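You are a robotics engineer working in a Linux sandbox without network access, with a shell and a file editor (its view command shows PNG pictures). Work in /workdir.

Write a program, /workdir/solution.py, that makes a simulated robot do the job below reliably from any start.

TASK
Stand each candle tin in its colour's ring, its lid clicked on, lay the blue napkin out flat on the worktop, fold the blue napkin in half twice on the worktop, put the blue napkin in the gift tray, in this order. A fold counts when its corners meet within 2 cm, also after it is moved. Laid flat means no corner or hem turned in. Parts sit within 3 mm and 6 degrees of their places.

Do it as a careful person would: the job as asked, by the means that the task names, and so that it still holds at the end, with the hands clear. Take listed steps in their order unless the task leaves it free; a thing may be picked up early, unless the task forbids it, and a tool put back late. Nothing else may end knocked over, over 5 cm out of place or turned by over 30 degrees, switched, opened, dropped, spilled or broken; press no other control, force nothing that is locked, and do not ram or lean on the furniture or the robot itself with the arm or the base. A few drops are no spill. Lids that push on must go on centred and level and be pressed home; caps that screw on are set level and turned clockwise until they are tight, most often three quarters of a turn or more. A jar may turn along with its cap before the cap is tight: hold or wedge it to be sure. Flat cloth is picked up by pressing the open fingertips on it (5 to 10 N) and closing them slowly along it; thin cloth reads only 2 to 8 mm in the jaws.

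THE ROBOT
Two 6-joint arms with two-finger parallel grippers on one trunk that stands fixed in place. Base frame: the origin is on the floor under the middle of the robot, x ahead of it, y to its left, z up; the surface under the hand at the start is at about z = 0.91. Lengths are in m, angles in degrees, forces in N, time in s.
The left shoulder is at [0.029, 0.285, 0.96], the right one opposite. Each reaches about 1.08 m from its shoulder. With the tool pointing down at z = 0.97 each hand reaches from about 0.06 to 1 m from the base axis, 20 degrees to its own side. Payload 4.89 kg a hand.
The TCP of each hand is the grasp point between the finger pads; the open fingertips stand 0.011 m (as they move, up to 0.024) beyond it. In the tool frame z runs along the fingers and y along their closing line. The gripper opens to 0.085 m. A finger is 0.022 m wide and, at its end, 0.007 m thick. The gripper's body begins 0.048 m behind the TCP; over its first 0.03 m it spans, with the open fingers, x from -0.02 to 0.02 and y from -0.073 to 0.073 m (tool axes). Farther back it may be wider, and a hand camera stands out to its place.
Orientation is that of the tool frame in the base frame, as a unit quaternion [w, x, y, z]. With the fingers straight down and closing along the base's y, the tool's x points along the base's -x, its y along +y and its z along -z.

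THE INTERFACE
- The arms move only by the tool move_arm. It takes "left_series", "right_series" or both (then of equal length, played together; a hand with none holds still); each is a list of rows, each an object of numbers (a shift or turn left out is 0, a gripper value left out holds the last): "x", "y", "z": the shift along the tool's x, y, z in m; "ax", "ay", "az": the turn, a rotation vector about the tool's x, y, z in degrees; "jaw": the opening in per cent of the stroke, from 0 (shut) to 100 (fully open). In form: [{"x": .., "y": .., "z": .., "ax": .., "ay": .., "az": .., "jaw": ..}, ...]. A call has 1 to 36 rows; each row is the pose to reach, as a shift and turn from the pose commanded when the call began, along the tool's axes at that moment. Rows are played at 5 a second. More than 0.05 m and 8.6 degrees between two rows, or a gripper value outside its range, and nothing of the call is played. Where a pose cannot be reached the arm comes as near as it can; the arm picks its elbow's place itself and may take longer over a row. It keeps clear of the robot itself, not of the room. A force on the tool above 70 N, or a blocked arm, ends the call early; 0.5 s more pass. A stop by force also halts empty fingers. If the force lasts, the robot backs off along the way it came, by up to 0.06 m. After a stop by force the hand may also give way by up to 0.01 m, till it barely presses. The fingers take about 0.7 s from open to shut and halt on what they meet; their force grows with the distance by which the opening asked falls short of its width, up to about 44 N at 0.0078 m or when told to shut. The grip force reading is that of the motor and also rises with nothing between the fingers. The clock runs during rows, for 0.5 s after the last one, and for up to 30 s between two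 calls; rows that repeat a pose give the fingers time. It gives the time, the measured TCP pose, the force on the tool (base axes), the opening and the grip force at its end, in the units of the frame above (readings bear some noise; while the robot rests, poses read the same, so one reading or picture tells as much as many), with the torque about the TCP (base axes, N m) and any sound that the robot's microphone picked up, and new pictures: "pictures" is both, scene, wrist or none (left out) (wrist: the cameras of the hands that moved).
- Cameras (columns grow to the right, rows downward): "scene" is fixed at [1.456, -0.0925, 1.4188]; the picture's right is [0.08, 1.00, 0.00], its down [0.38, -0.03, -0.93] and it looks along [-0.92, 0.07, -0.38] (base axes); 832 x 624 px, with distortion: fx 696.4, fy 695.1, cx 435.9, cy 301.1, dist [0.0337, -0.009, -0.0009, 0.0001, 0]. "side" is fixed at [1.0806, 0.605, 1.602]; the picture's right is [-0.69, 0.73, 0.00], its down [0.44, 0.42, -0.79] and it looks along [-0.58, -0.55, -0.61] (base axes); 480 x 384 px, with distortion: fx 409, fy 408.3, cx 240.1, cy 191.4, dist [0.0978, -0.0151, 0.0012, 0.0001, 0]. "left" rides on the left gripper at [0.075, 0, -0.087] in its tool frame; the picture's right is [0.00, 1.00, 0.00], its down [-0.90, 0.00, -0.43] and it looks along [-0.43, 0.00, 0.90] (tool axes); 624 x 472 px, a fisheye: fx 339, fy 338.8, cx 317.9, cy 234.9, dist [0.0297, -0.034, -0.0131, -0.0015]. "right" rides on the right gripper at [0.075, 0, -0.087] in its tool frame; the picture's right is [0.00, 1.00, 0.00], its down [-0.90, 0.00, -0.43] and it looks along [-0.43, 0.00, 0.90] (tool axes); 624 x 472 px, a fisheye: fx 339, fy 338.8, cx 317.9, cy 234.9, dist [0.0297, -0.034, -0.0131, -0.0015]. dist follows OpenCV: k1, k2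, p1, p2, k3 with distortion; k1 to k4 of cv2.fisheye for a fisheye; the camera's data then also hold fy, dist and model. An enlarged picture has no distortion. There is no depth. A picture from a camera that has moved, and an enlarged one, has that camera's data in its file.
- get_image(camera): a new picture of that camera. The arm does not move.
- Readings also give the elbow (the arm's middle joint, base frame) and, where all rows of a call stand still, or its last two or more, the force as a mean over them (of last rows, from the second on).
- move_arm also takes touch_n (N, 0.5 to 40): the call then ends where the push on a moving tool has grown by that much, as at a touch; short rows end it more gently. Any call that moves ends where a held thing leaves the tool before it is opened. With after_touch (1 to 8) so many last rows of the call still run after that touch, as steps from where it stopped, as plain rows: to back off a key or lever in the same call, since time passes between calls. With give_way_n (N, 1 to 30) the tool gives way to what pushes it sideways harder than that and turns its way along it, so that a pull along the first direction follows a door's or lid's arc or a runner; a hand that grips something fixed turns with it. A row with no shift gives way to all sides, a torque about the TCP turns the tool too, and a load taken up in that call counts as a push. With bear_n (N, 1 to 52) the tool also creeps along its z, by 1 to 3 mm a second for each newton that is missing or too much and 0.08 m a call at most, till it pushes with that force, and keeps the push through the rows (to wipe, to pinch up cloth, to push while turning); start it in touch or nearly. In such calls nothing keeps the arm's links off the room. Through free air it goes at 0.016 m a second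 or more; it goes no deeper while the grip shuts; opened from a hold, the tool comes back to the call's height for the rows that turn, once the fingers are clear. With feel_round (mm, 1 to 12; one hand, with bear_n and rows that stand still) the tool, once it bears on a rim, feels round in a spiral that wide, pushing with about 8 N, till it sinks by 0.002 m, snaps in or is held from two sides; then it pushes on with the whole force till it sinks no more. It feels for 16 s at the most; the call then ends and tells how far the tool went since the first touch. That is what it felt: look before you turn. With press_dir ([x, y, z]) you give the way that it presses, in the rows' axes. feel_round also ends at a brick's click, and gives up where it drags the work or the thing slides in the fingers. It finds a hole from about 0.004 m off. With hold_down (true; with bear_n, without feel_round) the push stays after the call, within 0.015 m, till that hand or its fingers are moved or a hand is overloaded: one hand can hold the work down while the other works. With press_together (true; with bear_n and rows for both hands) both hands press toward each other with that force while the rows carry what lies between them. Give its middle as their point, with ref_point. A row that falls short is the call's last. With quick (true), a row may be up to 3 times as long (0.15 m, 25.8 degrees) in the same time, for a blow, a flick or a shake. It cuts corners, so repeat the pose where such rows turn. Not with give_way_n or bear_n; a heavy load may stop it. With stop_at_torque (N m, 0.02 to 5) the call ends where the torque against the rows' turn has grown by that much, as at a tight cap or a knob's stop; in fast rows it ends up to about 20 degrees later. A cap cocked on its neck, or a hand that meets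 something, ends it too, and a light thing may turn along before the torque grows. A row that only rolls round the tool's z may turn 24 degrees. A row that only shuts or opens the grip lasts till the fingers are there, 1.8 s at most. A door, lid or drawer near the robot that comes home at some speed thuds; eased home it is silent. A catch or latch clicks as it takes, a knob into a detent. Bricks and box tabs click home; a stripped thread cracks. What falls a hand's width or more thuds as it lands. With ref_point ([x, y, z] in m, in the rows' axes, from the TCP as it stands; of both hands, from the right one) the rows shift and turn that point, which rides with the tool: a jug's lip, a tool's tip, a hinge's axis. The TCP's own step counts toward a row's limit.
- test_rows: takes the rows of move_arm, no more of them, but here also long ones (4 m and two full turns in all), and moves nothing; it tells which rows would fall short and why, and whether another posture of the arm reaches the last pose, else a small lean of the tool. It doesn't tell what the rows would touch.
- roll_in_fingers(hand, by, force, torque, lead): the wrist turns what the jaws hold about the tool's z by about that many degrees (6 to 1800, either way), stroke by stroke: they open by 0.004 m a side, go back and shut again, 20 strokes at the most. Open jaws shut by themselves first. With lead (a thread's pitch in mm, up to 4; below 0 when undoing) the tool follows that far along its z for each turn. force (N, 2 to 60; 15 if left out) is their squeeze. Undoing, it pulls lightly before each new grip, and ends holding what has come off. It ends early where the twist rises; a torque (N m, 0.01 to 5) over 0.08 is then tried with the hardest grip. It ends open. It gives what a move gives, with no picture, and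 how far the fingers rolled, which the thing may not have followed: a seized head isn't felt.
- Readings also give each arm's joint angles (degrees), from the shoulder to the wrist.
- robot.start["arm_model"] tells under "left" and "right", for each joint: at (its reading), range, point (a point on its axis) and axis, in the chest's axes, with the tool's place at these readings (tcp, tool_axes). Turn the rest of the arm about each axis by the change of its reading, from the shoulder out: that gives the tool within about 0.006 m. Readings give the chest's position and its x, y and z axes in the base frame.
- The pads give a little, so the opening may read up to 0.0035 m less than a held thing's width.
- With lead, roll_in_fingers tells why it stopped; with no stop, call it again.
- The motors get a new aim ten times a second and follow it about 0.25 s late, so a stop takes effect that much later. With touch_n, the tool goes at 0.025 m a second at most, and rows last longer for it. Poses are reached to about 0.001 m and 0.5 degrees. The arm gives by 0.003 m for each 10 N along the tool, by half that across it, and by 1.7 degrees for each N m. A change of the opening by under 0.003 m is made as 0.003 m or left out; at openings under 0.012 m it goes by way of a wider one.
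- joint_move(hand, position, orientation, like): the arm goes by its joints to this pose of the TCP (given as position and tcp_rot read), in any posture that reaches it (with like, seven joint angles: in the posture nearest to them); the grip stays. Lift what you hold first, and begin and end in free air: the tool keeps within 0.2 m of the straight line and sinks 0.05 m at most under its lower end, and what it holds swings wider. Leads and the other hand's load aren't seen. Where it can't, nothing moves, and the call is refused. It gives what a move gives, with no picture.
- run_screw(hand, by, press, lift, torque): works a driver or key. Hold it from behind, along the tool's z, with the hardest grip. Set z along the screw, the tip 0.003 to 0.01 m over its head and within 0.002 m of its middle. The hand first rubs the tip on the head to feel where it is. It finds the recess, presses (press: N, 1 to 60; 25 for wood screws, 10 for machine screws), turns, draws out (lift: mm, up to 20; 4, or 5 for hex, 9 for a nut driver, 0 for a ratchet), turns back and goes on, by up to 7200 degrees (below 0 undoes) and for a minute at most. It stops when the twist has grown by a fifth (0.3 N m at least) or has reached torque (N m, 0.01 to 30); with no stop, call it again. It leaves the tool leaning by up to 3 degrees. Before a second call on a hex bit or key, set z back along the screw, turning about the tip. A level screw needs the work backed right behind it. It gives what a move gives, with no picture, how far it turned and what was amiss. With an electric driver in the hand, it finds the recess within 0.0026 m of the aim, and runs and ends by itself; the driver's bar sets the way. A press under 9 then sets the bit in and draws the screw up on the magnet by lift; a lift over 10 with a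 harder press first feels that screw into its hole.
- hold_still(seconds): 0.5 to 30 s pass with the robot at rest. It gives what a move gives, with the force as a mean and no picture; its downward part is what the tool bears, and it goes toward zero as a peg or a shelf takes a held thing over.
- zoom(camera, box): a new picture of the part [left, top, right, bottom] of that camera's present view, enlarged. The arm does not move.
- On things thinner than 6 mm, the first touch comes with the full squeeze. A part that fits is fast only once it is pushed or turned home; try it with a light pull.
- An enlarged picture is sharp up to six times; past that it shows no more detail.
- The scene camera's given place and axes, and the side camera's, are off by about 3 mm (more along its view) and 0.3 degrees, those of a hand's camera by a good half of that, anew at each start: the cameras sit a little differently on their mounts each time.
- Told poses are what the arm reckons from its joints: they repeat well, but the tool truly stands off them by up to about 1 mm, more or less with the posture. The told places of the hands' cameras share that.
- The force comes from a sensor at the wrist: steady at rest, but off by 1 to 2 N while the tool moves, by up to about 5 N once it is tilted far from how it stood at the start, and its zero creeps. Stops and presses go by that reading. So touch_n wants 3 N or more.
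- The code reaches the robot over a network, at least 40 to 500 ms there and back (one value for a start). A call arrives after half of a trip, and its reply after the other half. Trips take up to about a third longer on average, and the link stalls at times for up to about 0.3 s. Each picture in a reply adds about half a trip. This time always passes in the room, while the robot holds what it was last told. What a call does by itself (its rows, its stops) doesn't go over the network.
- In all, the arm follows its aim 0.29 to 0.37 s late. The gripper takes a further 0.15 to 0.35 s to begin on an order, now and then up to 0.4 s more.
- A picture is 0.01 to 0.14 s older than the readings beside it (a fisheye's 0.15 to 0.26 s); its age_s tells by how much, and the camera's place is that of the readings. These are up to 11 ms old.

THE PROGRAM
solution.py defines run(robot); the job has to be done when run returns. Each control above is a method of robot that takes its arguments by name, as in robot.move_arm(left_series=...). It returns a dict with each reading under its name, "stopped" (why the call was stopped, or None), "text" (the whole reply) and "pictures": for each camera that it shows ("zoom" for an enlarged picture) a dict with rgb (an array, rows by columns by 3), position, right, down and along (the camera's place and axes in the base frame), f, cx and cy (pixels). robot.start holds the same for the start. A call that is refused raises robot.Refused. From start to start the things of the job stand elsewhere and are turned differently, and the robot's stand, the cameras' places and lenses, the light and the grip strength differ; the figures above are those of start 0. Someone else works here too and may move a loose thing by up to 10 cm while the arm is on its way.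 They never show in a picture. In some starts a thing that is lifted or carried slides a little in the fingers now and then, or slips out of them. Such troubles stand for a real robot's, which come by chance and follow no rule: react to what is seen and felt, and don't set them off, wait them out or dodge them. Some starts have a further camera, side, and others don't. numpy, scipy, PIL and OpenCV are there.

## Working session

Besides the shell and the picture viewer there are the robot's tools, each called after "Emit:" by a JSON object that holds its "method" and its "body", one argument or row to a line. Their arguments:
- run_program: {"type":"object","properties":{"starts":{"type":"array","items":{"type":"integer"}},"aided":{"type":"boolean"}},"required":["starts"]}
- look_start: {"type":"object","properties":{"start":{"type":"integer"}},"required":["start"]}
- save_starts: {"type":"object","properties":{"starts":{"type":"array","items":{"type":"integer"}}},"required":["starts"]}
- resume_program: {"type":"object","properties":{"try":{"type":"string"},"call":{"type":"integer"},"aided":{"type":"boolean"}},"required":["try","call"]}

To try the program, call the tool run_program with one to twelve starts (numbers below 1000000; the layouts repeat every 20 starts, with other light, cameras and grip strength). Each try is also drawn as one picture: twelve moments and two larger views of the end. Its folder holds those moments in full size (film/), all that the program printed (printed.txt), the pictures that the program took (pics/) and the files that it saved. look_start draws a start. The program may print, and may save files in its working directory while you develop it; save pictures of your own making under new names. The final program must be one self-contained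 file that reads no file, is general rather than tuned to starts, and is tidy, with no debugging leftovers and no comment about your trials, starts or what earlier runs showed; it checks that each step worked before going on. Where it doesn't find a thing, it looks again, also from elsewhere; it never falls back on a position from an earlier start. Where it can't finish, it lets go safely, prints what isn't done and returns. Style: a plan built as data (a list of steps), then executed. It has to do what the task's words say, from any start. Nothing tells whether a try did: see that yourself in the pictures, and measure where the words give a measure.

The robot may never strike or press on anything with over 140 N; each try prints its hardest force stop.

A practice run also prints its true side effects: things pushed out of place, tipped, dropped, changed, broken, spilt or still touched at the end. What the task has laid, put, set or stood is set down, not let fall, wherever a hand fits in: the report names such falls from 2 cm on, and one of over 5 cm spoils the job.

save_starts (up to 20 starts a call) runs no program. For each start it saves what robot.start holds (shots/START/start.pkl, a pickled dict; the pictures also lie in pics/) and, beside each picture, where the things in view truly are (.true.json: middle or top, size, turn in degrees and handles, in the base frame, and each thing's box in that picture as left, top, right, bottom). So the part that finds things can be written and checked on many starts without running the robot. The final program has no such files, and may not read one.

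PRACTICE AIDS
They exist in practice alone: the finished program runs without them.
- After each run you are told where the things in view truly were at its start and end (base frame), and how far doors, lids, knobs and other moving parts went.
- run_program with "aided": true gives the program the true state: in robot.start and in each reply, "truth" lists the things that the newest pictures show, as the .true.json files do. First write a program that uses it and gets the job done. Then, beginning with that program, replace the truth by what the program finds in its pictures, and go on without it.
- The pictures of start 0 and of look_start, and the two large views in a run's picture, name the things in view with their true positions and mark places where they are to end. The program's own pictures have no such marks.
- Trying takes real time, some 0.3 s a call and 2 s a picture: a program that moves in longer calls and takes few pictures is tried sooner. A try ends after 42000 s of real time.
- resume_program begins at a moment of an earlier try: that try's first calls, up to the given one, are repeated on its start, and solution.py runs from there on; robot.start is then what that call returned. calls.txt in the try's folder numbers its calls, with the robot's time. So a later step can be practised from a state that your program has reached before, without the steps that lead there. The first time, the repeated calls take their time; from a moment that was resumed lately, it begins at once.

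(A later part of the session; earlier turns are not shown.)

View /workdir/runs/049_start1067/film.png

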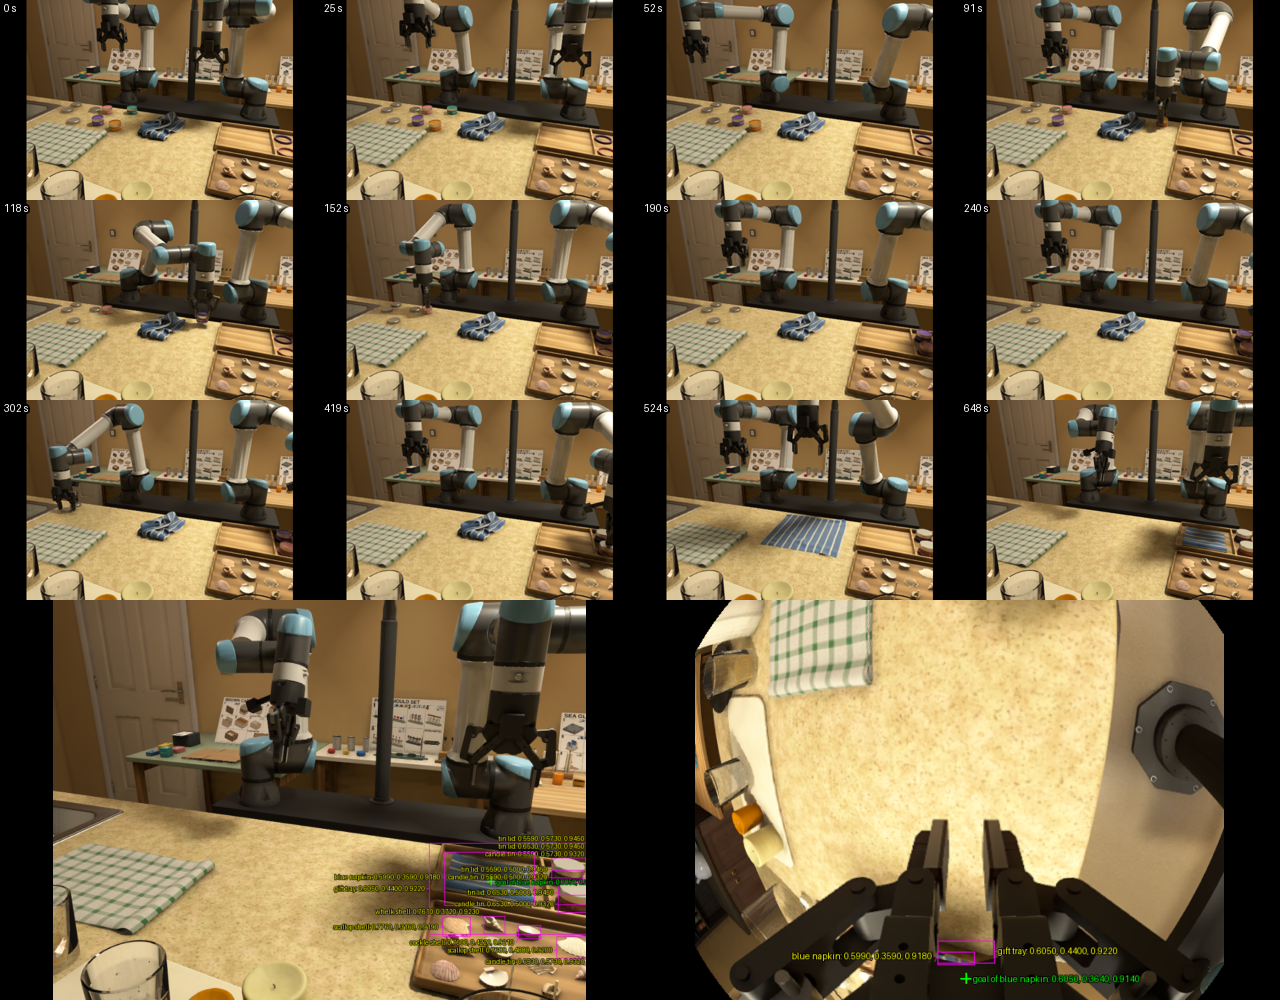

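Emit:
{"method": "run_program", "body": {
  "starts": [1063,1064,1065,1066,1068,1069,1070,1071,1087,1074]
}}

```text
start 1063: the program ran to its end; ended at 634 s after 281 calls; force stops 0; side effects: none; picture: runs/050_start1063/film.png
truly, at the start (base frame, m): candle tin middle [0.619, -0.154, 0.927], turned -116.0 degrees; candle tin middle [0.581, -0.239, 0.927], turned 128.0 degrees; candle tin middle [0.707, -0.15, 0.927], turned 179.0 degrees; candle tin middle [0.711, -0.231, 0.927], turned 145.0 degrees; tin lid middle [0.567, -0.336, 0.916], turned -94.0 degrees; tin lid middle [0.599, -0.452, 0.916], turned 166.0 degrees; tin lid middle [0.72, -0.352, 0.916], turned -64.0 degrees; tin lid middle [0.725, -0.453, 0.916], turned 92.0 degrees; blue napkin middle [0.674, 0.08, 0.924], its own corners [[0.713, 0.113, 0.911], [0.737, 0.02, 0.911], [0.607, 0.001, 0.911], [0.626, 0.218, 0.911]], 31% lying open; worktop top [0.9, 0.17, 0.91], turned -90.0 degrees; gift tray top [0.655, 0.414, 0.914], turned -90.0 degrees; gift tray middle [0.655, 0.49, 0.922], turned -90.0 degrees; whelk shell middle [0.811, 0.422, 0.923], turned 64.0 degrees; scallop shell middle [0.826, 0.366, 0.919], turned -134.0 degrees; cockle shell middle [0.81, 0.472, 0.921], turned -74.0 degrees; whelk shell middle [0.885, 0.375, 0.926], turned 69.0 degrees
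truly, at the end (base frame, m): candle tin middle [0.704, 0.622, 0.932], turned -123.0 degrees; candle tin middle [0.703, 0.551, 0.932], turned 128.0 degrees; candle tin middle [0.61, 0.623, 0.932], turned -147.0 degrees; candle tin middle [0.61, 0.551, 0.932], turned 145.0 degrees; tin lid middle [0.704, 0.622, 0.945], turned -100.0 degrees; tin lid middle [0.703, 0.551, 0.945], turned 167.0 degrees; tin lid middle [0.61, 0.623, 0.945], turned -64.0 degrees; tin lid middle [0.61, 0.551, 0.945], turned 92.0 degrees; blue napkin middle [0.653, 0.406, 0.918], its own corners [[0.578, 0.339, 0.916], [0.584, 0.336, 0.919], [0.577, 0.339, 0.919], [0.581, 0.34, 0.917]], 27% lying open; worktop top [0.9, 0.17, 0.91], turned -90.0 degrees; gift tray top [0.656, 0.414, 0.914], turned -90.0 degrees; gift tray middle [0.656, 0.49, 0.922], turned -90.0 degrees; whelk shell middle [0.811, 0.422, 0.923], turned 64.0 degrees; cockle shell middle [0.81, 0.472, 0.921], turned -74.0 degrees; scallop shell middle [0.826, 0.366, 0.919], turned -134.0 degrees; scallop shell middle [0.818, 0.538, 0.92], turned -86.0 degrees
truly, parts that move: kitchen scale tare button slides from 0 (shut) to 2 (open) mm: -0 at the start, -0 to -0 on the way, -0 at the end; top linen drawer unit drawer slides from 0 (shut) to 475 (open) mm: -0 at the start, -0 to -0 on the way, -0 at the end
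done: the gift tray found
done: the right camera calibrated
done: the teal tin stood in its ring
done: the orange tin stood in its ring
done: the purple tin stood in its ring
done: the pink tin stood in its ring
done: the lid clicked onto the teal tin
done: the lid clicked onto the orange tin
done: the lid clicked onto the purple tin
done: the lid clicked onto the pink tin
done: the napkin laid out flat
done: the napkin folded once
done: the napkin folded twice
done: the napkin put in the tray

start 1064: the program ran to its end; ended at 551 s after 283 calls; force stops 0; side effects: none; picture: runs/050_start1064/film.png
truly, at the start (base frame, m): candle tin middle [0.617, -0.143, 0.927], turned 99.0 degrees; candle tin middle [0.681, -0.27, 0.927], turned -58.0 degrees; candle tin middle [0.87, -0.086, 0.927], turned -103.0 degrees; candle tin middle [0.775, -0.306, 0.927], turned -32.0 degrees; tin lid middle [0.637, -0.356, 0.916], turned -95.0 degrees; tin lid middle [0.647, -0.498, 0.916], turned 29.0 degrees; tin lid middle [0.734, -0.385, 0.916], turned -91.0 degrees; tin lid middle [0.735, -0.478, 0.916], turned 178.0 degrees; blue napkin middle [0.761, 0.002, 0.927], its own corners [[0.781, 0.041, 0.911], [0.82, -0.043, 0.911], [0.726, -0.092, 0.911], [0.669, 0.101, 0.911]], 29% lying open; worktop top [0.95, 0.12, 0.91], turned -90.0 degrees; gift tray top [0.705, 0.364, 0.914], turned -90.0 degrees; gift tray middle [0.705, 0.44, 0.922], turned -90.0 degrees
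truly, at the end (base frame, m): candle tin middle [0.754, 0.573, 0.932], turned 98.0 degrees; candle tin middle [0.754, 0.501, 0.932], turned -57.0 degrees; candle tin middle [0.66, 0.573, 0.932], turned -103.0 degrees; candle tin middle [0.659, 0.501, 0.932], turned -32.0 degrees; tin lid middle [0.754, 0.573, 0.945], turned -95.0 degrees; tin lid middle [0.754, 0.501, 0.945], turned 29.0 degrees; tin lid middle [0.66, 0.573, 0.945], turned -91.0 degrees; tin lid middle [0.659, 0.501, 0.945], turned 178.0 degrees; blue napkin middle [0.705, 0.359, 0.918], its own corners [[0.634, 0.29, 0.916], [0.635, 0.292, 0.922], [0.631, 0.293, 0.921], [0.637, 0.291, 0.917]], 26% lying open; worktop top [0.95, 0.12, 0.91], turned -90.0 degrees; gift tray top [0.706, 0.364, 0.914], turned -90.0 degrees; gift tray middle [0.706, 0.44, 0.922], turned -90.0 degrees; whelk shell middle [0.861, 0.372, 0.923], turned 64.0 degrees; cockle shell middle [0.86, 0.422, 0.921], turned -74.0 degrees; scallop shell middle [0.876, 0.316, 0.919], turned -134.0 degrees; scallop shell middle [0.868, 0.488, 0.92], turned -86.0 degrees
truly, parts that move: kitchen scale tare button slides from 0 (shut) to 2 (open) mm: -0 at the start, -0 to -0 on the way, -0 at the end; top linen drawer unit drawer slides from 0 (shut) to 475 (open) mm: -0 at the start, -0 to -0 on the way, -0 at the end; second linen drawer unit drawer slides from 0 (shut) to 475 (open) mm: 0 at the start, 0 to 0 on the way, 0 at the end; right glassware cupboard door turns from 0 (shut) to 94 (open) degrees: 0 at the start, 0 to 0 on the way, 0 at the end
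done: the gift tray found
done: the right camera calibrated
done: the teal tin stood in its ring
done: the orange tin stood in its ring
done: the purple tin stood in its ring
done: the pink tin stood in its ring
done: the lid clicked onto the teal tin
done: the lid clicked onto the orange tin
done: the lid clicked onto the purple tin
done: the lid clicked onto the pink tin
done: the napkin laid out flat
done: the napkin folded once
done: the napkin folded twice
done: the napkin put in the tray

start 1065: the program ran to its end; ended at 701 s after 319 calls; force stops 0; side effects: none; picture: runs/050_start1065/film.png
truly, at the start (base frame, m): candle tin middle [0.603, -0.361, 0.927], turned 167.0 degrees; candle tin middle [0.597, -0.454, 0.927], turned 135.0 degrees; candle tin middle [0.757, -0.227, 0.927], turned -35.0 degrees; candle tin middle [0.709, -0.373, 0.927], turned 35.0 degrees; tin lid middle [0.682, -0.494, 0.916], turned 12.0 degrees; tin lid middle [0.631, -0.595, 0.916], turned 29.0 degrees; tin lid middle [0.765, -0.457, 0.916], turned -172.0 degrees; tin lid middle [0.764, -0.583, 0.916], turned -133.0 degrees; blue napkin middle [0.721, -0.024, 0.924], its own corners [[0.763, 0.006, 0.911], [0.793, -0.084, 0.911], [0.615, -0.101, 0.911], [0.669, 0.106, 0.911]], 33% lying open; worktop top [0.95, 0.02, 0.91], turned -90.0 degrees; gift tray top [0.705, 0.264, 0.914], turned -90.0 degrees; gift tray middle [0.705, 0.34, 0.922], turned -90.0 degrees
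truly, at the end (base frame, m): candle tin middle [0.753, 0.472, 0.932], turned 168.0 degrees; candle tin middle [0.753, 0.4, 0.932], turned 141.0 degrees; candle tin middle [0.66, 0.473, 0.932], turned -37.0 degrees; candle tin middle [0.659, 0.401, 0.932], turned 34.0 degrees; tin lid middle [0.66, 0.473, 0.945], turned 11.0 degrees; tin lid middle [0.753, 0.4, 0.945], turned 29.0 degrees; tin lid middle [0.753, 0.472, 0.945], turned -171.0 degrees; tin lid middle [0.659, 0.401, 0.945], turned -132.0 degrees; blue napkin middle [0.705, 0.259, 0.918], its own corners [[0.633, 0.188, 0.917], [0.636, 0.19, 0.919], [0.63, 0.195, 0.92], [0.637, 0.187, 0.918]], 26% lying open; worktop top [0.95, 0.02, 0.91], turned -90.0 degrees; gift tray top [0.706, 0.264, 0.914], turned -90.0 degrees; gift tray middle [0.706, 0.34, 0.922], turned -90.0 degrees; whelk shell middle [0.861, 0.272, 0.923], turned 64.0 degrees; cockle shell middle [0.86, 0.322, 0.921], turned -74.0 degrees; scallop shell middle [0.876, 0.216, 0.919], turned -134.0 degrees; scallop shell middle [0.868, 0.388, 0.92], turned -86.0 degrees
truly, parts that move: kitchen scale tare button slides from 0 (shut) to 2 (open) mm: -0 at the start, -0 to -0 on the way, -0 at the end; top linen drawer unit drawer slides from 0 (shut) to 475 (open) mm: -0 at the start, -0 to -0 on the way, -0 at the end; second linen drawer unit drawer slides from 0 (shut) to 475 (open) mm: 0 at the start, 0 to 0 on the way, 0 at the end
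done: the gift tray found
done: the right camera calibrated
done: the teal tin stood in its ring
trouble with "the orange tin stood in its ring": the fingers did not close on it
done: the orange tin stood in its ring
done: the purple tin stood in its ring
done: the pink tin stood in its ring
done: the lid clicked onto the teal tin
done: the lid clicked onto the orange tin
done: the lid clicked onto the purple tin
done: the lid clicked onto the pink tin
done: the napkin laid out flat
done: the napkin folded once
done: the napkin folded twice
done: the napkin put in the tray

start 1066: the program ran to its end; ended at 655 s after 311 calls; force stops 0; side effects: none; picture: runs/050_start1066/film.png
truly, at the start (base frame, m): candle tin middle [0.783, -0.285, 0.927], turned 84.0 degrees; candle tin middle [0.651, -0.307, 0.927], turned 97.0 degrees; candle tin middle [0.623, -0.214, 0.927], turned 63.0 degrees; candle tin middle [0.874, -0.149, 0.927], turned -120.0 degrees; tin lid middle [0.619, -0.398, 0.916], turned -101.0 degrees; tin lid middle [0.607, -0.479, 0.916], turned 0.0 degrees; tin lid middle [0.768, -0.392, 0.916], turned -60.0 degrees; tin lid middle [0.773, -0.533, 0.916], turned -52.0 degrees; blue napkin middle [0.716, -0.011, 0.928], its own corners [[0.758, 0.026, 0.911], [0.791, -0.034, 0.911], [0.619, -0.075, 0.911], [0.641, 0.078, 0.911]], 29% lying open; worktop top [0.95, 0.07, 0.91], turned -90.0 degrees; gift tray top [0.705, 0.314, 0.914], turned -90.0 degrees; gift tray middle [0.705, 0.39, 0.922], turned -90.0 degrees; tea towel middle [0.94, -0.375, 0.913], its own corners [[0.826, -0.542, 0.911], [0.831, -0.54, 0.913], [0.83, -0.534, 0.914], [0.83, -0.529, 0.916]], 27% lying open; top linen drawer unit drawer middle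 [0.792, -0.305, 0.776], slid to -0.0 (shut 0.0, open 0.475); whelk shell middle [0.861, 0.322, 0.923], turned 64.0 degrees; scallop shell middle [0.876, 0.266, 0.919], turned -134.0 degrees
truly, at the end (base frame, m): candle tin middle [0.754, 0.523, 0.932], turned 83.0 degrees; candle tin middle [0.754, 0.451, 0.932], turned 96.0 degrees; candle tin middle [0.66, 0.523, 0.932], turned 62.0 degrees; candle tin middle [0.66, 0.451, 0.932], turned -121.0 degrees; tin lid middle [0.66, 0.523, 0.945], turned -142.0 degrees; tin lid middle [0.66, 0.451, 0.945], turned 0.0 degrees; tin lid middle [0.754, 0.523, 0.945], turned -60.0 degrees; tin lid middle [0.754, 0.451, 0.945], turned -52.0 degrees; blue napkin middle [0.705, 0.31, 0.918], its own corners [[0.632, 0.24, 0.916], [0.637, 0.24, 0.919], [0.633, 0.243, 0.919], [0.634, 0.242, 0.917]], 25% lying open; worktop top [0.95, 0.07, 0.91], turned -90.0 degrees; gift tray top [0.706, 0.314, 0.914], turned -90.0 degrees; gift tray middle [0.706, 0.39, 0.922], turned -90.0 degrees; whelk shell middle [0.861, 0.322, 0.923], turned 64.0 degrees; cockle shell middle [0.86, 0.372, 0.921], turned -74.0 degrees; scallop shell middle [0.876, 0.266, 0.919], turned -134.0 degrees; scallop shell middle [0.868, 0.438, 0.92], turned -86.0 degrees
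truly, parts that move: top linen drawer unit drawer slides from 0 (shut) to 475 (open) mm: -0 at the start, -0 to -0 on the way, -0 at the end; kitchen scale tare button slides from 0 (shut) to 2 (open) mm: -0 at the start, -0 to -0 on the way, -0 at the end; second linen drawer unit drawer slides from 0 (shut) to 475 (open) mm: 0 at the start, 0 to 0 on the way, 0 at the end; right glassware cupboard door turns from 0 (shut) to 94 (open) degrees: 0 at the start, 0 to 0 on the way, 0 at the end
done: the gift tray found
done: the right camera calibrated
done: the teal tin stood in its ring
done: the orange tin stood in its ring
done: the purple tin stood in its ring
done: the pink tin stood in its ring
done: the lid clicked onto the teal tin
done: the lid clicked onto the orange tin
done: the lid clicked onto the purple tin
done: the lid clicked onto the pink tin
done: the napkin laid out flat
done: the napkin folded once
done: the napkin folded twice
done: the napkin put in the tray

start 1068: the program ran to its end; ended at 573 s after 290 calls; force stops 0; side effects: none; picture: runs/050_start1068/film.png
truly, at the start (base frame, m): candle tin middle [0.753, -0.185, 0.927], turned -71.0 degrees; candle tin middle [0.662, -0.31, 0.927], turned -109.0 degrees; candle tin middle [0.726, -0.451, 0.927], turned 125.0 degrees; candle tin middle [0.758, -0.3, 0.927], turned 8.0 degrees; tin lid middle [0.628, -0.183, 0.916], turned -115.0 degrees; tin lid middle [0.602, -0.531, 0.916], turned -3.0 degrees; tin lid middle [0.629, -0.426, 0.916], turned 156.0 degrees; tin lid middle [0.716, -0.548, 0.916], turned 172.0 degrees; blue napkin middle [0.727, 0.007, 0.928], its own corners [[0.766, 0.037, 0.911], [0.792, -0.05, 0.911], [0.629, -0.049, 0.911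], [0.708, 0.143, 0.911]], 31% lying open; worktop top [0.95, 0.07, 0.91], turned -90.0 degrees; gift tray top [0.705, 0.314, 0.914], turned -90.0 degrees; gift tray middle [0.705, 0.39, 0.922], turned -90.0 degrees; scallop shell middle [0.876, 0.266, 0.919], turned -134.0 degrees; whelk shell middle [0.861, 0.322, 0.923], turned 64.0 degrees
truly, at the end (base frame, m): candle tin middle [0.751, 0.52, 0.932], turned -72.0 degrees; candle tin middle [0.749, 0.447, 0.932], turned -109.0 degrees; candle tin middle [0.656, 0.521, 0.932], turned 124.0 degrees; candle tin middle [0.655, 0.45, 0.932], turned 9.0 degrees; tin lid middle [0.751, 0.52, 0.945], turned -115.0 degrees; tin lid middle [0.655, 0.45, 0.945], turned -4.0 degrees; tin lid middle [0.656, 0.521, 0.945], turned 157.0 degrees; tin lid middle [0.749, 0.447, 0.945], turned 172.0 degrees; blue napkin middle [0.695, 0.307, 0.918], its own corners [[0.619, 0.241, 0.916], [0.627, 0.237, 0.921], [0.62, 0.241, 0.92], [0.623, 0.24, 0.916]], 27% lying open; worktop top [0.95, 0.07, 0.91], turned -90.0 degrees; gift tray top [0.699, 0.311, 0.914], turned -91.0 degrees; gift tray middle [0.7, 0.387, 0.922], turned -91.0 degrees; whelk shell middle [0.861, 0.322, 0.923], turned 64.0 degrees; cockle shell middle [0.86, 0.372, 0.921], turned -74.0 degrees; scallop shell middle [0.876, 0.266, 0.919], turned -134.0 degrees; scallop shell middle [0.868, 0.438, 0.92], turned -86.0 degrees
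truly, parts that move: kitchen scale tare button slides from 0 (shut) to 2 (open) mm: -0 at the start, -0 to -0 on the way, -0 at the end; top linen drawer unit drawer slides from 0 (shut) to 475 (open) mm: -0 at the start, -0 to -0 on the way, -0 at the end
done: the gift tray found
done: the right camera calibrated
done: the teal tin stood in its ring
done: the orange tin stood in its ring
done: the purple tin stood in its ring
done: the pink tin stood in its ring
done: the lid clicked onto the teal tin
done: the lid clicked onto the orange tin
done: the lid clicked onto the purple tin
done: the lid clicked onto the pink tin
done: the napkin laid out flat
done: the napkin folded once
done: the napkin folded twice
done: the napkin put in the tray

start 1069: the program ran to its end; ended at 669 s after 287 calls; force stops 0; side effects: none; picture: runs/050_start1069/film.png
truly, at the start (base frame, m): candle tin middle [0.682, -0.409, 0.927], turned 85.0 degrees; candle tin middle [0.539, -0.246, 0.927], turned 98.0 degrees; candle tin middle [0.638, -0.218, 0.927], turned -27.0 degrees; candle tin middle [0.647, -0.332, 0.927], turned 77.0 degrees; tin lid middle [0.511, -0.439, 0.916], turned -95.0 degrees; tin lid middle [0.531, -0.543, 0.916], turned -24.0 degrees; tin lid middle [0.522, -0.337, 0.916], turned 34.0 degrees; tin lid middle [0.67, -0.499, 0.916], turned -166.0 degrees; blue napkin middle [0.621, -0.003, 0.927], its own corners [[0.664, 0.032, 0.911], [0.684, -0.045, 0.911], [0.535, -0.08, 0.911], [0.592, 0.128, 0.911]], 32% lying open; worktop top [0.85, 0.07, 0.91], turned -90.0 degrees; gift tray top [0.605, 0.314, 0.914], turned -90.0 degrees; gift tray middle [0.605, 0.39, 0.922], turned -90.0 degrees
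truly, at the end (base frame, m): candle tin middle [0.653, 0.518, 0.932], turned 133.0 degrees; candle tin middle [0.651, 0.446, 0.932], turned 99.0 degrees; candle tin middle [0.559, 0.522, 0.932], turned -29.0 degrees; candle tin middle [0.557, 0.45, 0.932], turned 79.0 degrees; tin lid middle [0.559, 0.522, 0.945], turned -95.0 degrees; tin lid middle [0.651, 0.446, 0.946], turned -24.0 degrees; tin lid middle [0.653, 0.518, 0.945], turned 34.0 degrees; tin lid middle [0.557, 0.45, 0.945], turned -166.0 degrees; blue napkin middle [0.599, 0.306, 0.918], its own corners [[0.525, 0.24, 0.916], [0.529, 0.237, 0.919], [0.526, 0.242, 0.919], [0.527, 0.241, 0.917]], 26% lying open; worktop top [0.85, 0.07, 0.91], turned -90.0 degrees; gift tray top [0.598, 0.311, 0.914], turned -92.0 degrees; gift tray middle [0.601, 0.387, 0.922], turned -92.0 degrees; whelk shell middle [0.761, 0.322, 0.923], turned 64.0 degrees; cockle shell middle [0.76, 0.372, 0.921], turned -74.0 degrees; scallop shell middle [0.776, 0.266, 0.919], turned -134.0 degrees; scallop shell middle [0.768, 0.438, 0.92], turned -86.0 degrees
truly, parts that move: kitchen scale tare button slides from 0 (shut) to 2 (open) mm: -0 at the start, -0 to -0 on the way, -0 at the end; top linen drawer unit drawer slides from 0 (shut) to 475 (open) mm: -0 at the start, -0 to -0 on the way, -0 at the end; second linen drawer unit drawer slides from 0 (shut) to 475 (open) mm: 0 at the start, 0 to 0 on the way, 0 at the end; right glassware cupboard door turns from 0 (shut) to 94 (open) degrees: 0 at the start, 0 to 0 on the way, 0 at the end
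done: the gift tray found
done: the right camera calibrated
done: the teal tin stood in its ring
done: the orange tin stood in its ring
done: the purple tin stood in its ring
done: the pink tin stood in its ring
done: the lid clicked onto the teal tin
done: the lid clicked onto the orange tin
done: the lid clicked onto the purple tin
done: the lid clicked onto the pink tin
done: the napkin laid out flat
done: the napkin folded once
done: the napkin folded twice
done: the napkin put in the tray

start 1070: the program ran to its end; ended at 567 s after 285 calls; force stops 0; side effects: none; picture: runs/050_start1070/film.png
truly, at the start (base frame, m): candle tin middle [0.49, -0.288, 0.927], turned -105.0 degrees; candle tin middle [0.498, -0.188, 0.927], turned -84.0 degrees; candle tin middle [0.568, -0.209, 0.927], turned 94.0 degrees; candle tin middle [0.591, -0.331, 0.927], turned 177.0 degrees; tin lid middle [0.607, -0.117, 0.916], turned -175.0 degrees; tin lid middle [0.456, -0.504, 0.916], turned -32.0 degrees; tin lid middle [0.514, -0.37, 0.916], turned -20.0 degrees; tin lid middle [0.603, -0.488, 0.916], turned 137.0 degrees; blue napkin middle [0.56, 0.049, 0.928], its own corners [[0.581, 0.083, 0.911], [0.63, -0.01, 0.911], [0.54, -0.048, 0.911], [0.447, 0.133, 0.911]], 31% lying open; worktop top [0.8, 0.12, 0.91], turned -90.0 degrees; gift tray top [0.555, 0.364, 0.914], turned -90.0 degrees; gift tray middle [0.555, 0.44, 0.922], turned -90.0 degrees; scallop shell middle [0.726, 0.316, 0.919], turned -134.0 degrees; whelk shell middle [0.711, 0.372, 0.923], turned 64.0 degrees
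truly, at the end (base frame, m): candle tin middle [0.602, 0.572, 0.932], turned -104.0 degrees; candle tin middle [0.603, 0.501, 0.932], turned -84.0 degrees; candle tin middle [0.508, 0.572, 0.932], turned 164.0 degrees; candle tin middle [0.509, 0.501, 0.932], turned 176.0 degrees; tin lid middle [0.602, 0.572, 0.945], turned -175.0 degrees; tin lid middle [0.603, 0.501, 0.945], turned -32.0 degrees; tin lid middle [0.508, 0.572, 0.945], turned -21.0 degrees; tin lid middle [0.51, 0.501, 0.946], turned 137.0 degrees; blue napkin middle [0.552, 0.364, 0.918], its own corners [[0.481, 0.292, 0.916], [0.486, 0.292, 0.925], [0.484, 0.292, 0.922], [0.482, 0.294, 0.917]], 27% lying open; worktop top [0.8, 0.12, 0.91], turned -90.0 degrees; gift tray top [0.555, 0.364, 0.914], turned -90.0 degrees; gift tray middle [0.555, 0.44, 0.922], turned -90.0 degrees; whelk shell middle [0.711, 0.372, 0.923], turned 64.0 degrees; cockle shell middle [0.71, 0.422, 0.921], turned -74.0 degrees; scallop shell middle [0.726, 0.316, 0.919], turned -134.0 degrees; scallop shell middle [0.718, 0.488, 0.92], turned -86.0 degrees
truly, parts that move: kitchen scale tare button slides from 0 (shut) to 2 (open) mm: -0 at the start, -0 to -0 on the way, -0 at the end; top linen drawer unit drawer slides from 0 (shut) to 475 (open) mm: -0 at the start, -0 to -0 on the way, -0 at the end
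done: the gift tray found
done: the right camera calibrated
done: the teal tin stood in its ring
done: the orange tin stood in its ring
done: the purple tin stood in its ring
done: the pink tin stood in its ring
trouble with "the lid clicked onto the teal tin": the fingers did not close on it
done: the lid clicked onto the teal tin
done: the lid clicked onto the orange tin
done: the lid clicked onto the purple tin
done: the lid clicked onto the pink tin
done: the napkin laid out flat
done: the napkin folded once
done: the napkin folded twice
done: the napkin put in the tray

start 1071: the program ran to its end; ended at 708 s after 360 calls; force stops 0; side effects: none; picture: runs/050_start1071/film.png
truly, at the start (base frame, m): candle tin middle [0.468, -0.319, 0.927], turned 105.0 degrees; candle tin middle [0.428, -0.458, 0.927], turned 81.0 degrees; candle tin middle [0.65, -0.268, 0.927], turned -97.0 degrees; candle tin middle [0.585, -0.436, 0.927], turned 41.0 degrees; tin lid middle [0.422, -0.549, 0.916], turned -92.0 degrees; tin lid middle [0.459, -0.627, 0.916], turned -83.0 degrees; tin lid middle [0.575, -0.546, 0.916], turned -88.0 degrees; tin lid middle [0.578, -0.624, 0.916], turned 165.0 degrees; blue napkin middle [0.518, -0.104, 0.927], its own corners [[0.544, -0.044, 0.911], [0.589, -0.129, 0.911], [0.486, -0.196, 0.911], [0.417, 0.0, 0.911]], 35% lying open; worktop top [0.75, -0.03, 0.91], turned -90.0 degrees; gift tray top [0.505, 0.214, 0.914], turned -90.0 degrees; gift tray middle [0.505, 0.29, 0.922], turned -90.0 degrees; scallop shell middle [0.676, 0.166, 0.919], turned -134.0 degrees; whelk shell middle [0.66, 0.222, 0.923], turned 64.0 degrees; cockle shell middle [0.66, 0.272, 0.921], turned -74.0 degrees; whelk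 shell middle [0.735, 0.175, 0.926], turned 69.0 degrees
truly, at the end (base frame, m): candle tin middle [0.553, 0.423, 0.932], turned 102.0 degrees; candle tin middle [0.553, 0.351, 0.932], turned 79.0 degrees; candle tin middle [0.458, 0.423, 0.932], turned -99.0 degrees; candle tin middle [0.459, 0.351, 0.932], turned 39.0 degrees; tin lid middle [0.458, 0.423, 0.945], turned -81.0 degrees; tin lid middle [0.553, 0.351, 0.945], turned -83.0 degrees; tin lid middle [0.553, 0.423, 0.945], turned -36.0 degrees; tin lid middle [0.459, 0.351, 0.945], turned 165.0 degrees; blue napkin middle [0.505, 0.211, 0.918], its own corners [[0.432, 0.142, 0.916], [0.437, 0.144, 0.924], [0.432, 0.146, 0.924], [0.435, 0.141, 0.916]], 26% lying open; worktop top [0.75, -0.03, 0.91], turned -90.0 degrees; gift tray top [0.505, 0.214, 0.914], turned -90.0 degrees; gift tray middle [0.506, 0.29, 0.922], turned -90.0 degrees; whelk shell middle [0.661, 0.222, 0.923], turned 64.0 degrees; cockle shell middle [0.66, 0.272, 0.921], turned -74.0 degrees; scallop shell middle [0.677, 0.168, 0.919], turned -134.0 degrees; scallop shell middle [0.668, 0.338, 0.92], turned -86.0 degrees
truly, parts that move: kitchen scale tare button slides from 0 (shut) to 2 (open) mm: -0 at the start, -0 to -0 on the way, -0 at the end; top linen drawer unit drawer slides from 0 (shut) to 475 (open) mm: -0 at the start, -0 to -0 on the way, -0 at the end
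done: the gift tray found
done: the right camera calibrated
done: the teal tin stood in its ring
done: the orange tin stood in its ring
done: the purple tin stood in its ring
trouble with "the pink tin stood in its ring": the fingers did not close on it
done: the pink tin stood in its ring
trouble with "the lid clicked onto the teal tin": the fingers did not close on it
trouble with "the lid clicked onto the teal tin": the fingers did not close on it
trouble with "the lid clicked onto the teal tin": the fingers did not close on it
trouble with "the lid clicked onto the teal tin": the fingers did not close on it
done: the lid clicked onto the teal tin
done: the lid clicked onto the orange tin
done: the lid clicked onto the purple tin
done: the lid clicked onto the pink tin
trouble with "the napkin laid out flat": the fingers did not take the cloth
done: the napkin laid out flat
done: the napkin folded once
done: the napkin folded twice
done: the napkin put in the tray

start 1087: the program ran to its end; ended at 662 s after 313 calls; force stops 0; side effects: none; picture: runs/050_start1087/film.png
truly, at the start (base frame, m): candle tin middle [0.502, -0.166, 0.927], turned 44.0 degrees; candle tin middle [0.541, -0.283, 0.927], turned 179.0 degrees; candle tin middle [0.683, -0.153, 0.927], turned -151.0 degrees; candle tin middle [0.665, -0.25, 0.927], turned -171.0 degrees; tin lid middle [0.535, -0.359, 0.916], turned -86.0 degrees; tin lid middle [0.51, -0.497, 0.916], turned -85.0 degrees; tin lid middle [0.68, -0.368, 0.916], turned -55.0 degrees; tin lid middle [0.588, -0.487, 0.916], turned -79.0 degrees; blue napkin middle [0.624, 0.022, 0.924], its own corners [[0.65, 0.06, 0.911], [0.703, -0.018, 0.911], [0.595, -0.08, 0.911], [0.525, 0.096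, 0.911]], 33% lying open; worktop top [0.85, 0.12, 0.91], turned -90.0 degrees; gift tray top [0.605, 0.364, 0.914], turned -90.0 degrees; gift tray middle [0.605, 0.44, 0.922], turned -90.0 degrees
truly, at the end (base frame, m): candle tin middle [0.653, 0.572, 0.932], turned 44.0 degrees; candle tin middle [0.653, 0.5, 0.932], turned 139.0 degrees; candle tin middle [0.559, 0.573, 0.932], turned -151.0 degrees; candle tin middle [0.559, 0.5, 0.932], turned -171.0 degrees; tin lid middle [0.653, 0.572, 0.945], turned -86.0 degrees; tin lid middle [0.653, 0.5, 0.945], turned -85.0 degrees; tin lid middle [0.559, 0.573, 0.945], turned -55.0 degrees; tin lid middle [0.559, 0.5, 0.945], turned -80.0 degrees; blue napkin middle [0.605, 0.36, 0.918], its own corners [[0.533, 0.289, 0.916], [0.536, 0.291, 0.923], [0.533, 0.293, 0.923], [0.534, 0.293, 0.917]], 25% lying open; worktop top [0.85, 0.12, 0.91], turned -90.0 degrees; gift tray top [0.606, 0.363, 0.914], turned -90.0 degrees; gift tray middle [0.606, 0.439, 0.922], turned -90.0 degrees; whelk shell middle [0.761, 0.372, 0.923], turned 64.0 degrees; cockle shell middle [0.76, 0.422, 0.921], turned -74.0 degrees; scallop shell middle [0.776, 0.316, 0.919], turned -134.0 degrees; scallop shell middle [0.768, 0.488, 0.92], turned -86.0 degrees
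truly, parts that move: kitchen scale tare button slides from 0 (shut) to 2 (open) mm: -0 at the start, -0 to -0 on the way, -0 at the end; top linen drawer unit drawer slides from 0 (shut) to 475 (open) mm: -0 at the start, -0 to -0 on the way, -0 at the end; second linen drawer unit drawer slides from 0 (shut) to 475 (open) mm: 0 at the start, 0 to 0 on the way, 0 at the end; right glassware cupboard door turns from 0 (shut) to 94 (open) degrees: 0 at the start, 0 to 0 on the way, 0 at the end
done: the gift tray found
done: the right camera calibrated
done: the teal tin stood in its ring
done: the orange tin stood in its ring
done: the purple tin stood in its ring
done: the pink tin stood in its ring
done: the lid clicked onto the teal tin
done: the lid clicked onto the orange tin
done: the lid clicked onto the purple tin
done: the lid clicked onto the pink tin
trouble with "the napkin laid out flat": the fingers did not take the cloth
done: the napkin laid out flat
done: the napkin folded once
done: the napkin folded twice
done: the napkin put in the tray

start 1074: the program ran to its end; ended at 630 s after 305 calls; force stops 0; side effects: none; picture: runs/050_start1074/film.png
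truly, at the start (base frame, m): candle tin middle [0.517, -0.331, 0.927], turned -107.0 degrees; candle tin middle [0.627, -0.266, 0.927], turned 1.0 degrees; candle tin middle [0.634, -0.353, 0.927], turned 165.0 degrees; candle tin middle [0.613, -0.436, 0.927], turned -107.0 degrees; tin lid middle [0.521, -0.442, 0.916], turned -144.0 degrees; tin lid middle [0.525, -0.577, 0.916], turned 30.0 degrees; tin lid middle [0.636, -0.537, 0.916], turned 2.0 degrees; tin lid middle [0.637, -0.631, 0.916], turned -106.0 degrees; blue napkin middle [0.593, -0.102, 0.928], its own corners [[0.616, -0.061, 0.911], [0.661, -0.152, 0.911], [0.542, -0.168, 0.911], [0.51, 0.01, 0.911]], 30% lying open; worktop top [0.85, -0.03, 0.91], turned -90.0 degrees; gift tray top [0.605, 0.214, 0.914], turned -90.0 degrees; gift tray middle [0.605, 0.29, 0.922], turned -90.0 degrees; whelk shell middle [0.76, 0.222, 0.923], turned 64.0 degrees; scallop shell middle [0.776, 0.166, 0.919], turned -134.0 degrees; cockle shell middle [0.76, 0.272, 0.921], turned -74.0 degrees; tea towel middle [0.84, -0.475, 0.913], its own corners [[0.726, -0.642, 0.911], [0.731, -0.64, 0.913], [0.73, -0.634, 0.914], [0.73, -0.629, 0.916]], 27% lying open
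truly, at the end (base frame, m): candle tin middle [0.652, 0.422, 0.932], turned -81.0 degrees; candle tin middle [0.652, 0.35, 0.932], turned 1.0 degrees; candle tin middle [0.558, 0.422, 0.932], turned 167.0 degrees; candle tin middle [0.558, 0.351, 0.932], turned -106.0 degrees; tin lid middle [0.652, 0.422, 0.945], turned -144.0 degrees; tin lid middle [0.558, 0.351, 0.945], turned 31.0 degrees; tin lid middle [0.558, 0.422, 0.945], turned 2.0 degrees; tin lid middle [0.652, 0.35, 0.945], turned -106.0 degrees; blue napkin middle [0.604, 0.21, 0.918], its own corners [[0.531, 0.139, 0.916], [0.533, 0.142, 0.923], [0.531, 0.143, 0.917], [0.535, 0.145, 0.917]], 26% lying open; worktop top [0.85, -0.03, 0.91], turned -90.0 degrees; gift tray top [0.605, 0.214, 0.914], turned -90.0 degrees; gift tray middle [0.605, 0.29, 0.922], turned -90.0 degrees; whelk shell middle [0.76, 0.222, 0.923], turned 64.0 degrees; cockle shell middle [0.76, 0.272, 0.921], turned -74.0 degrees; scallop shell middle [0.776, 0.166, 0.919], turned -134.0 degrees; scallop shell middle [0.768, 0.338, 0.92], turned -86.0 degrees
truly, parts that move: kitchen scale tare button slides from 0 (shut) to 2 (open) mm: -0 at the start, -0 to -0 on the way, -0 at the end; top linen drawer unit drawer slides from 0 (shut) to 475 (open) mm: -0 at the start, -0 to -0 on the way, -0 at the end
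done: the gift tray found
done: the right camera calibrated
trouble with "the teal tin stood in its ring": stopped in row 13 (right hand): the held thing left the tool
done: the teal tin stood in its ring
done: the orange tin stood in its ring
done: the purple tin stood in its ring
done: the pink tin stood in its ring
done: the lid clicked onto the teal tin
trouble with "the lid clicked onto the orange tin": the fingers did not close on it
done: the lid clicked onto the orange tin
done: the lid clicked onto the purple tin
done: the lid clicked onto the pink tin
done: the napkin laid out flat
done: the napkin folded once
done: the napkin folded twice
done: the napkin put in the tray
```

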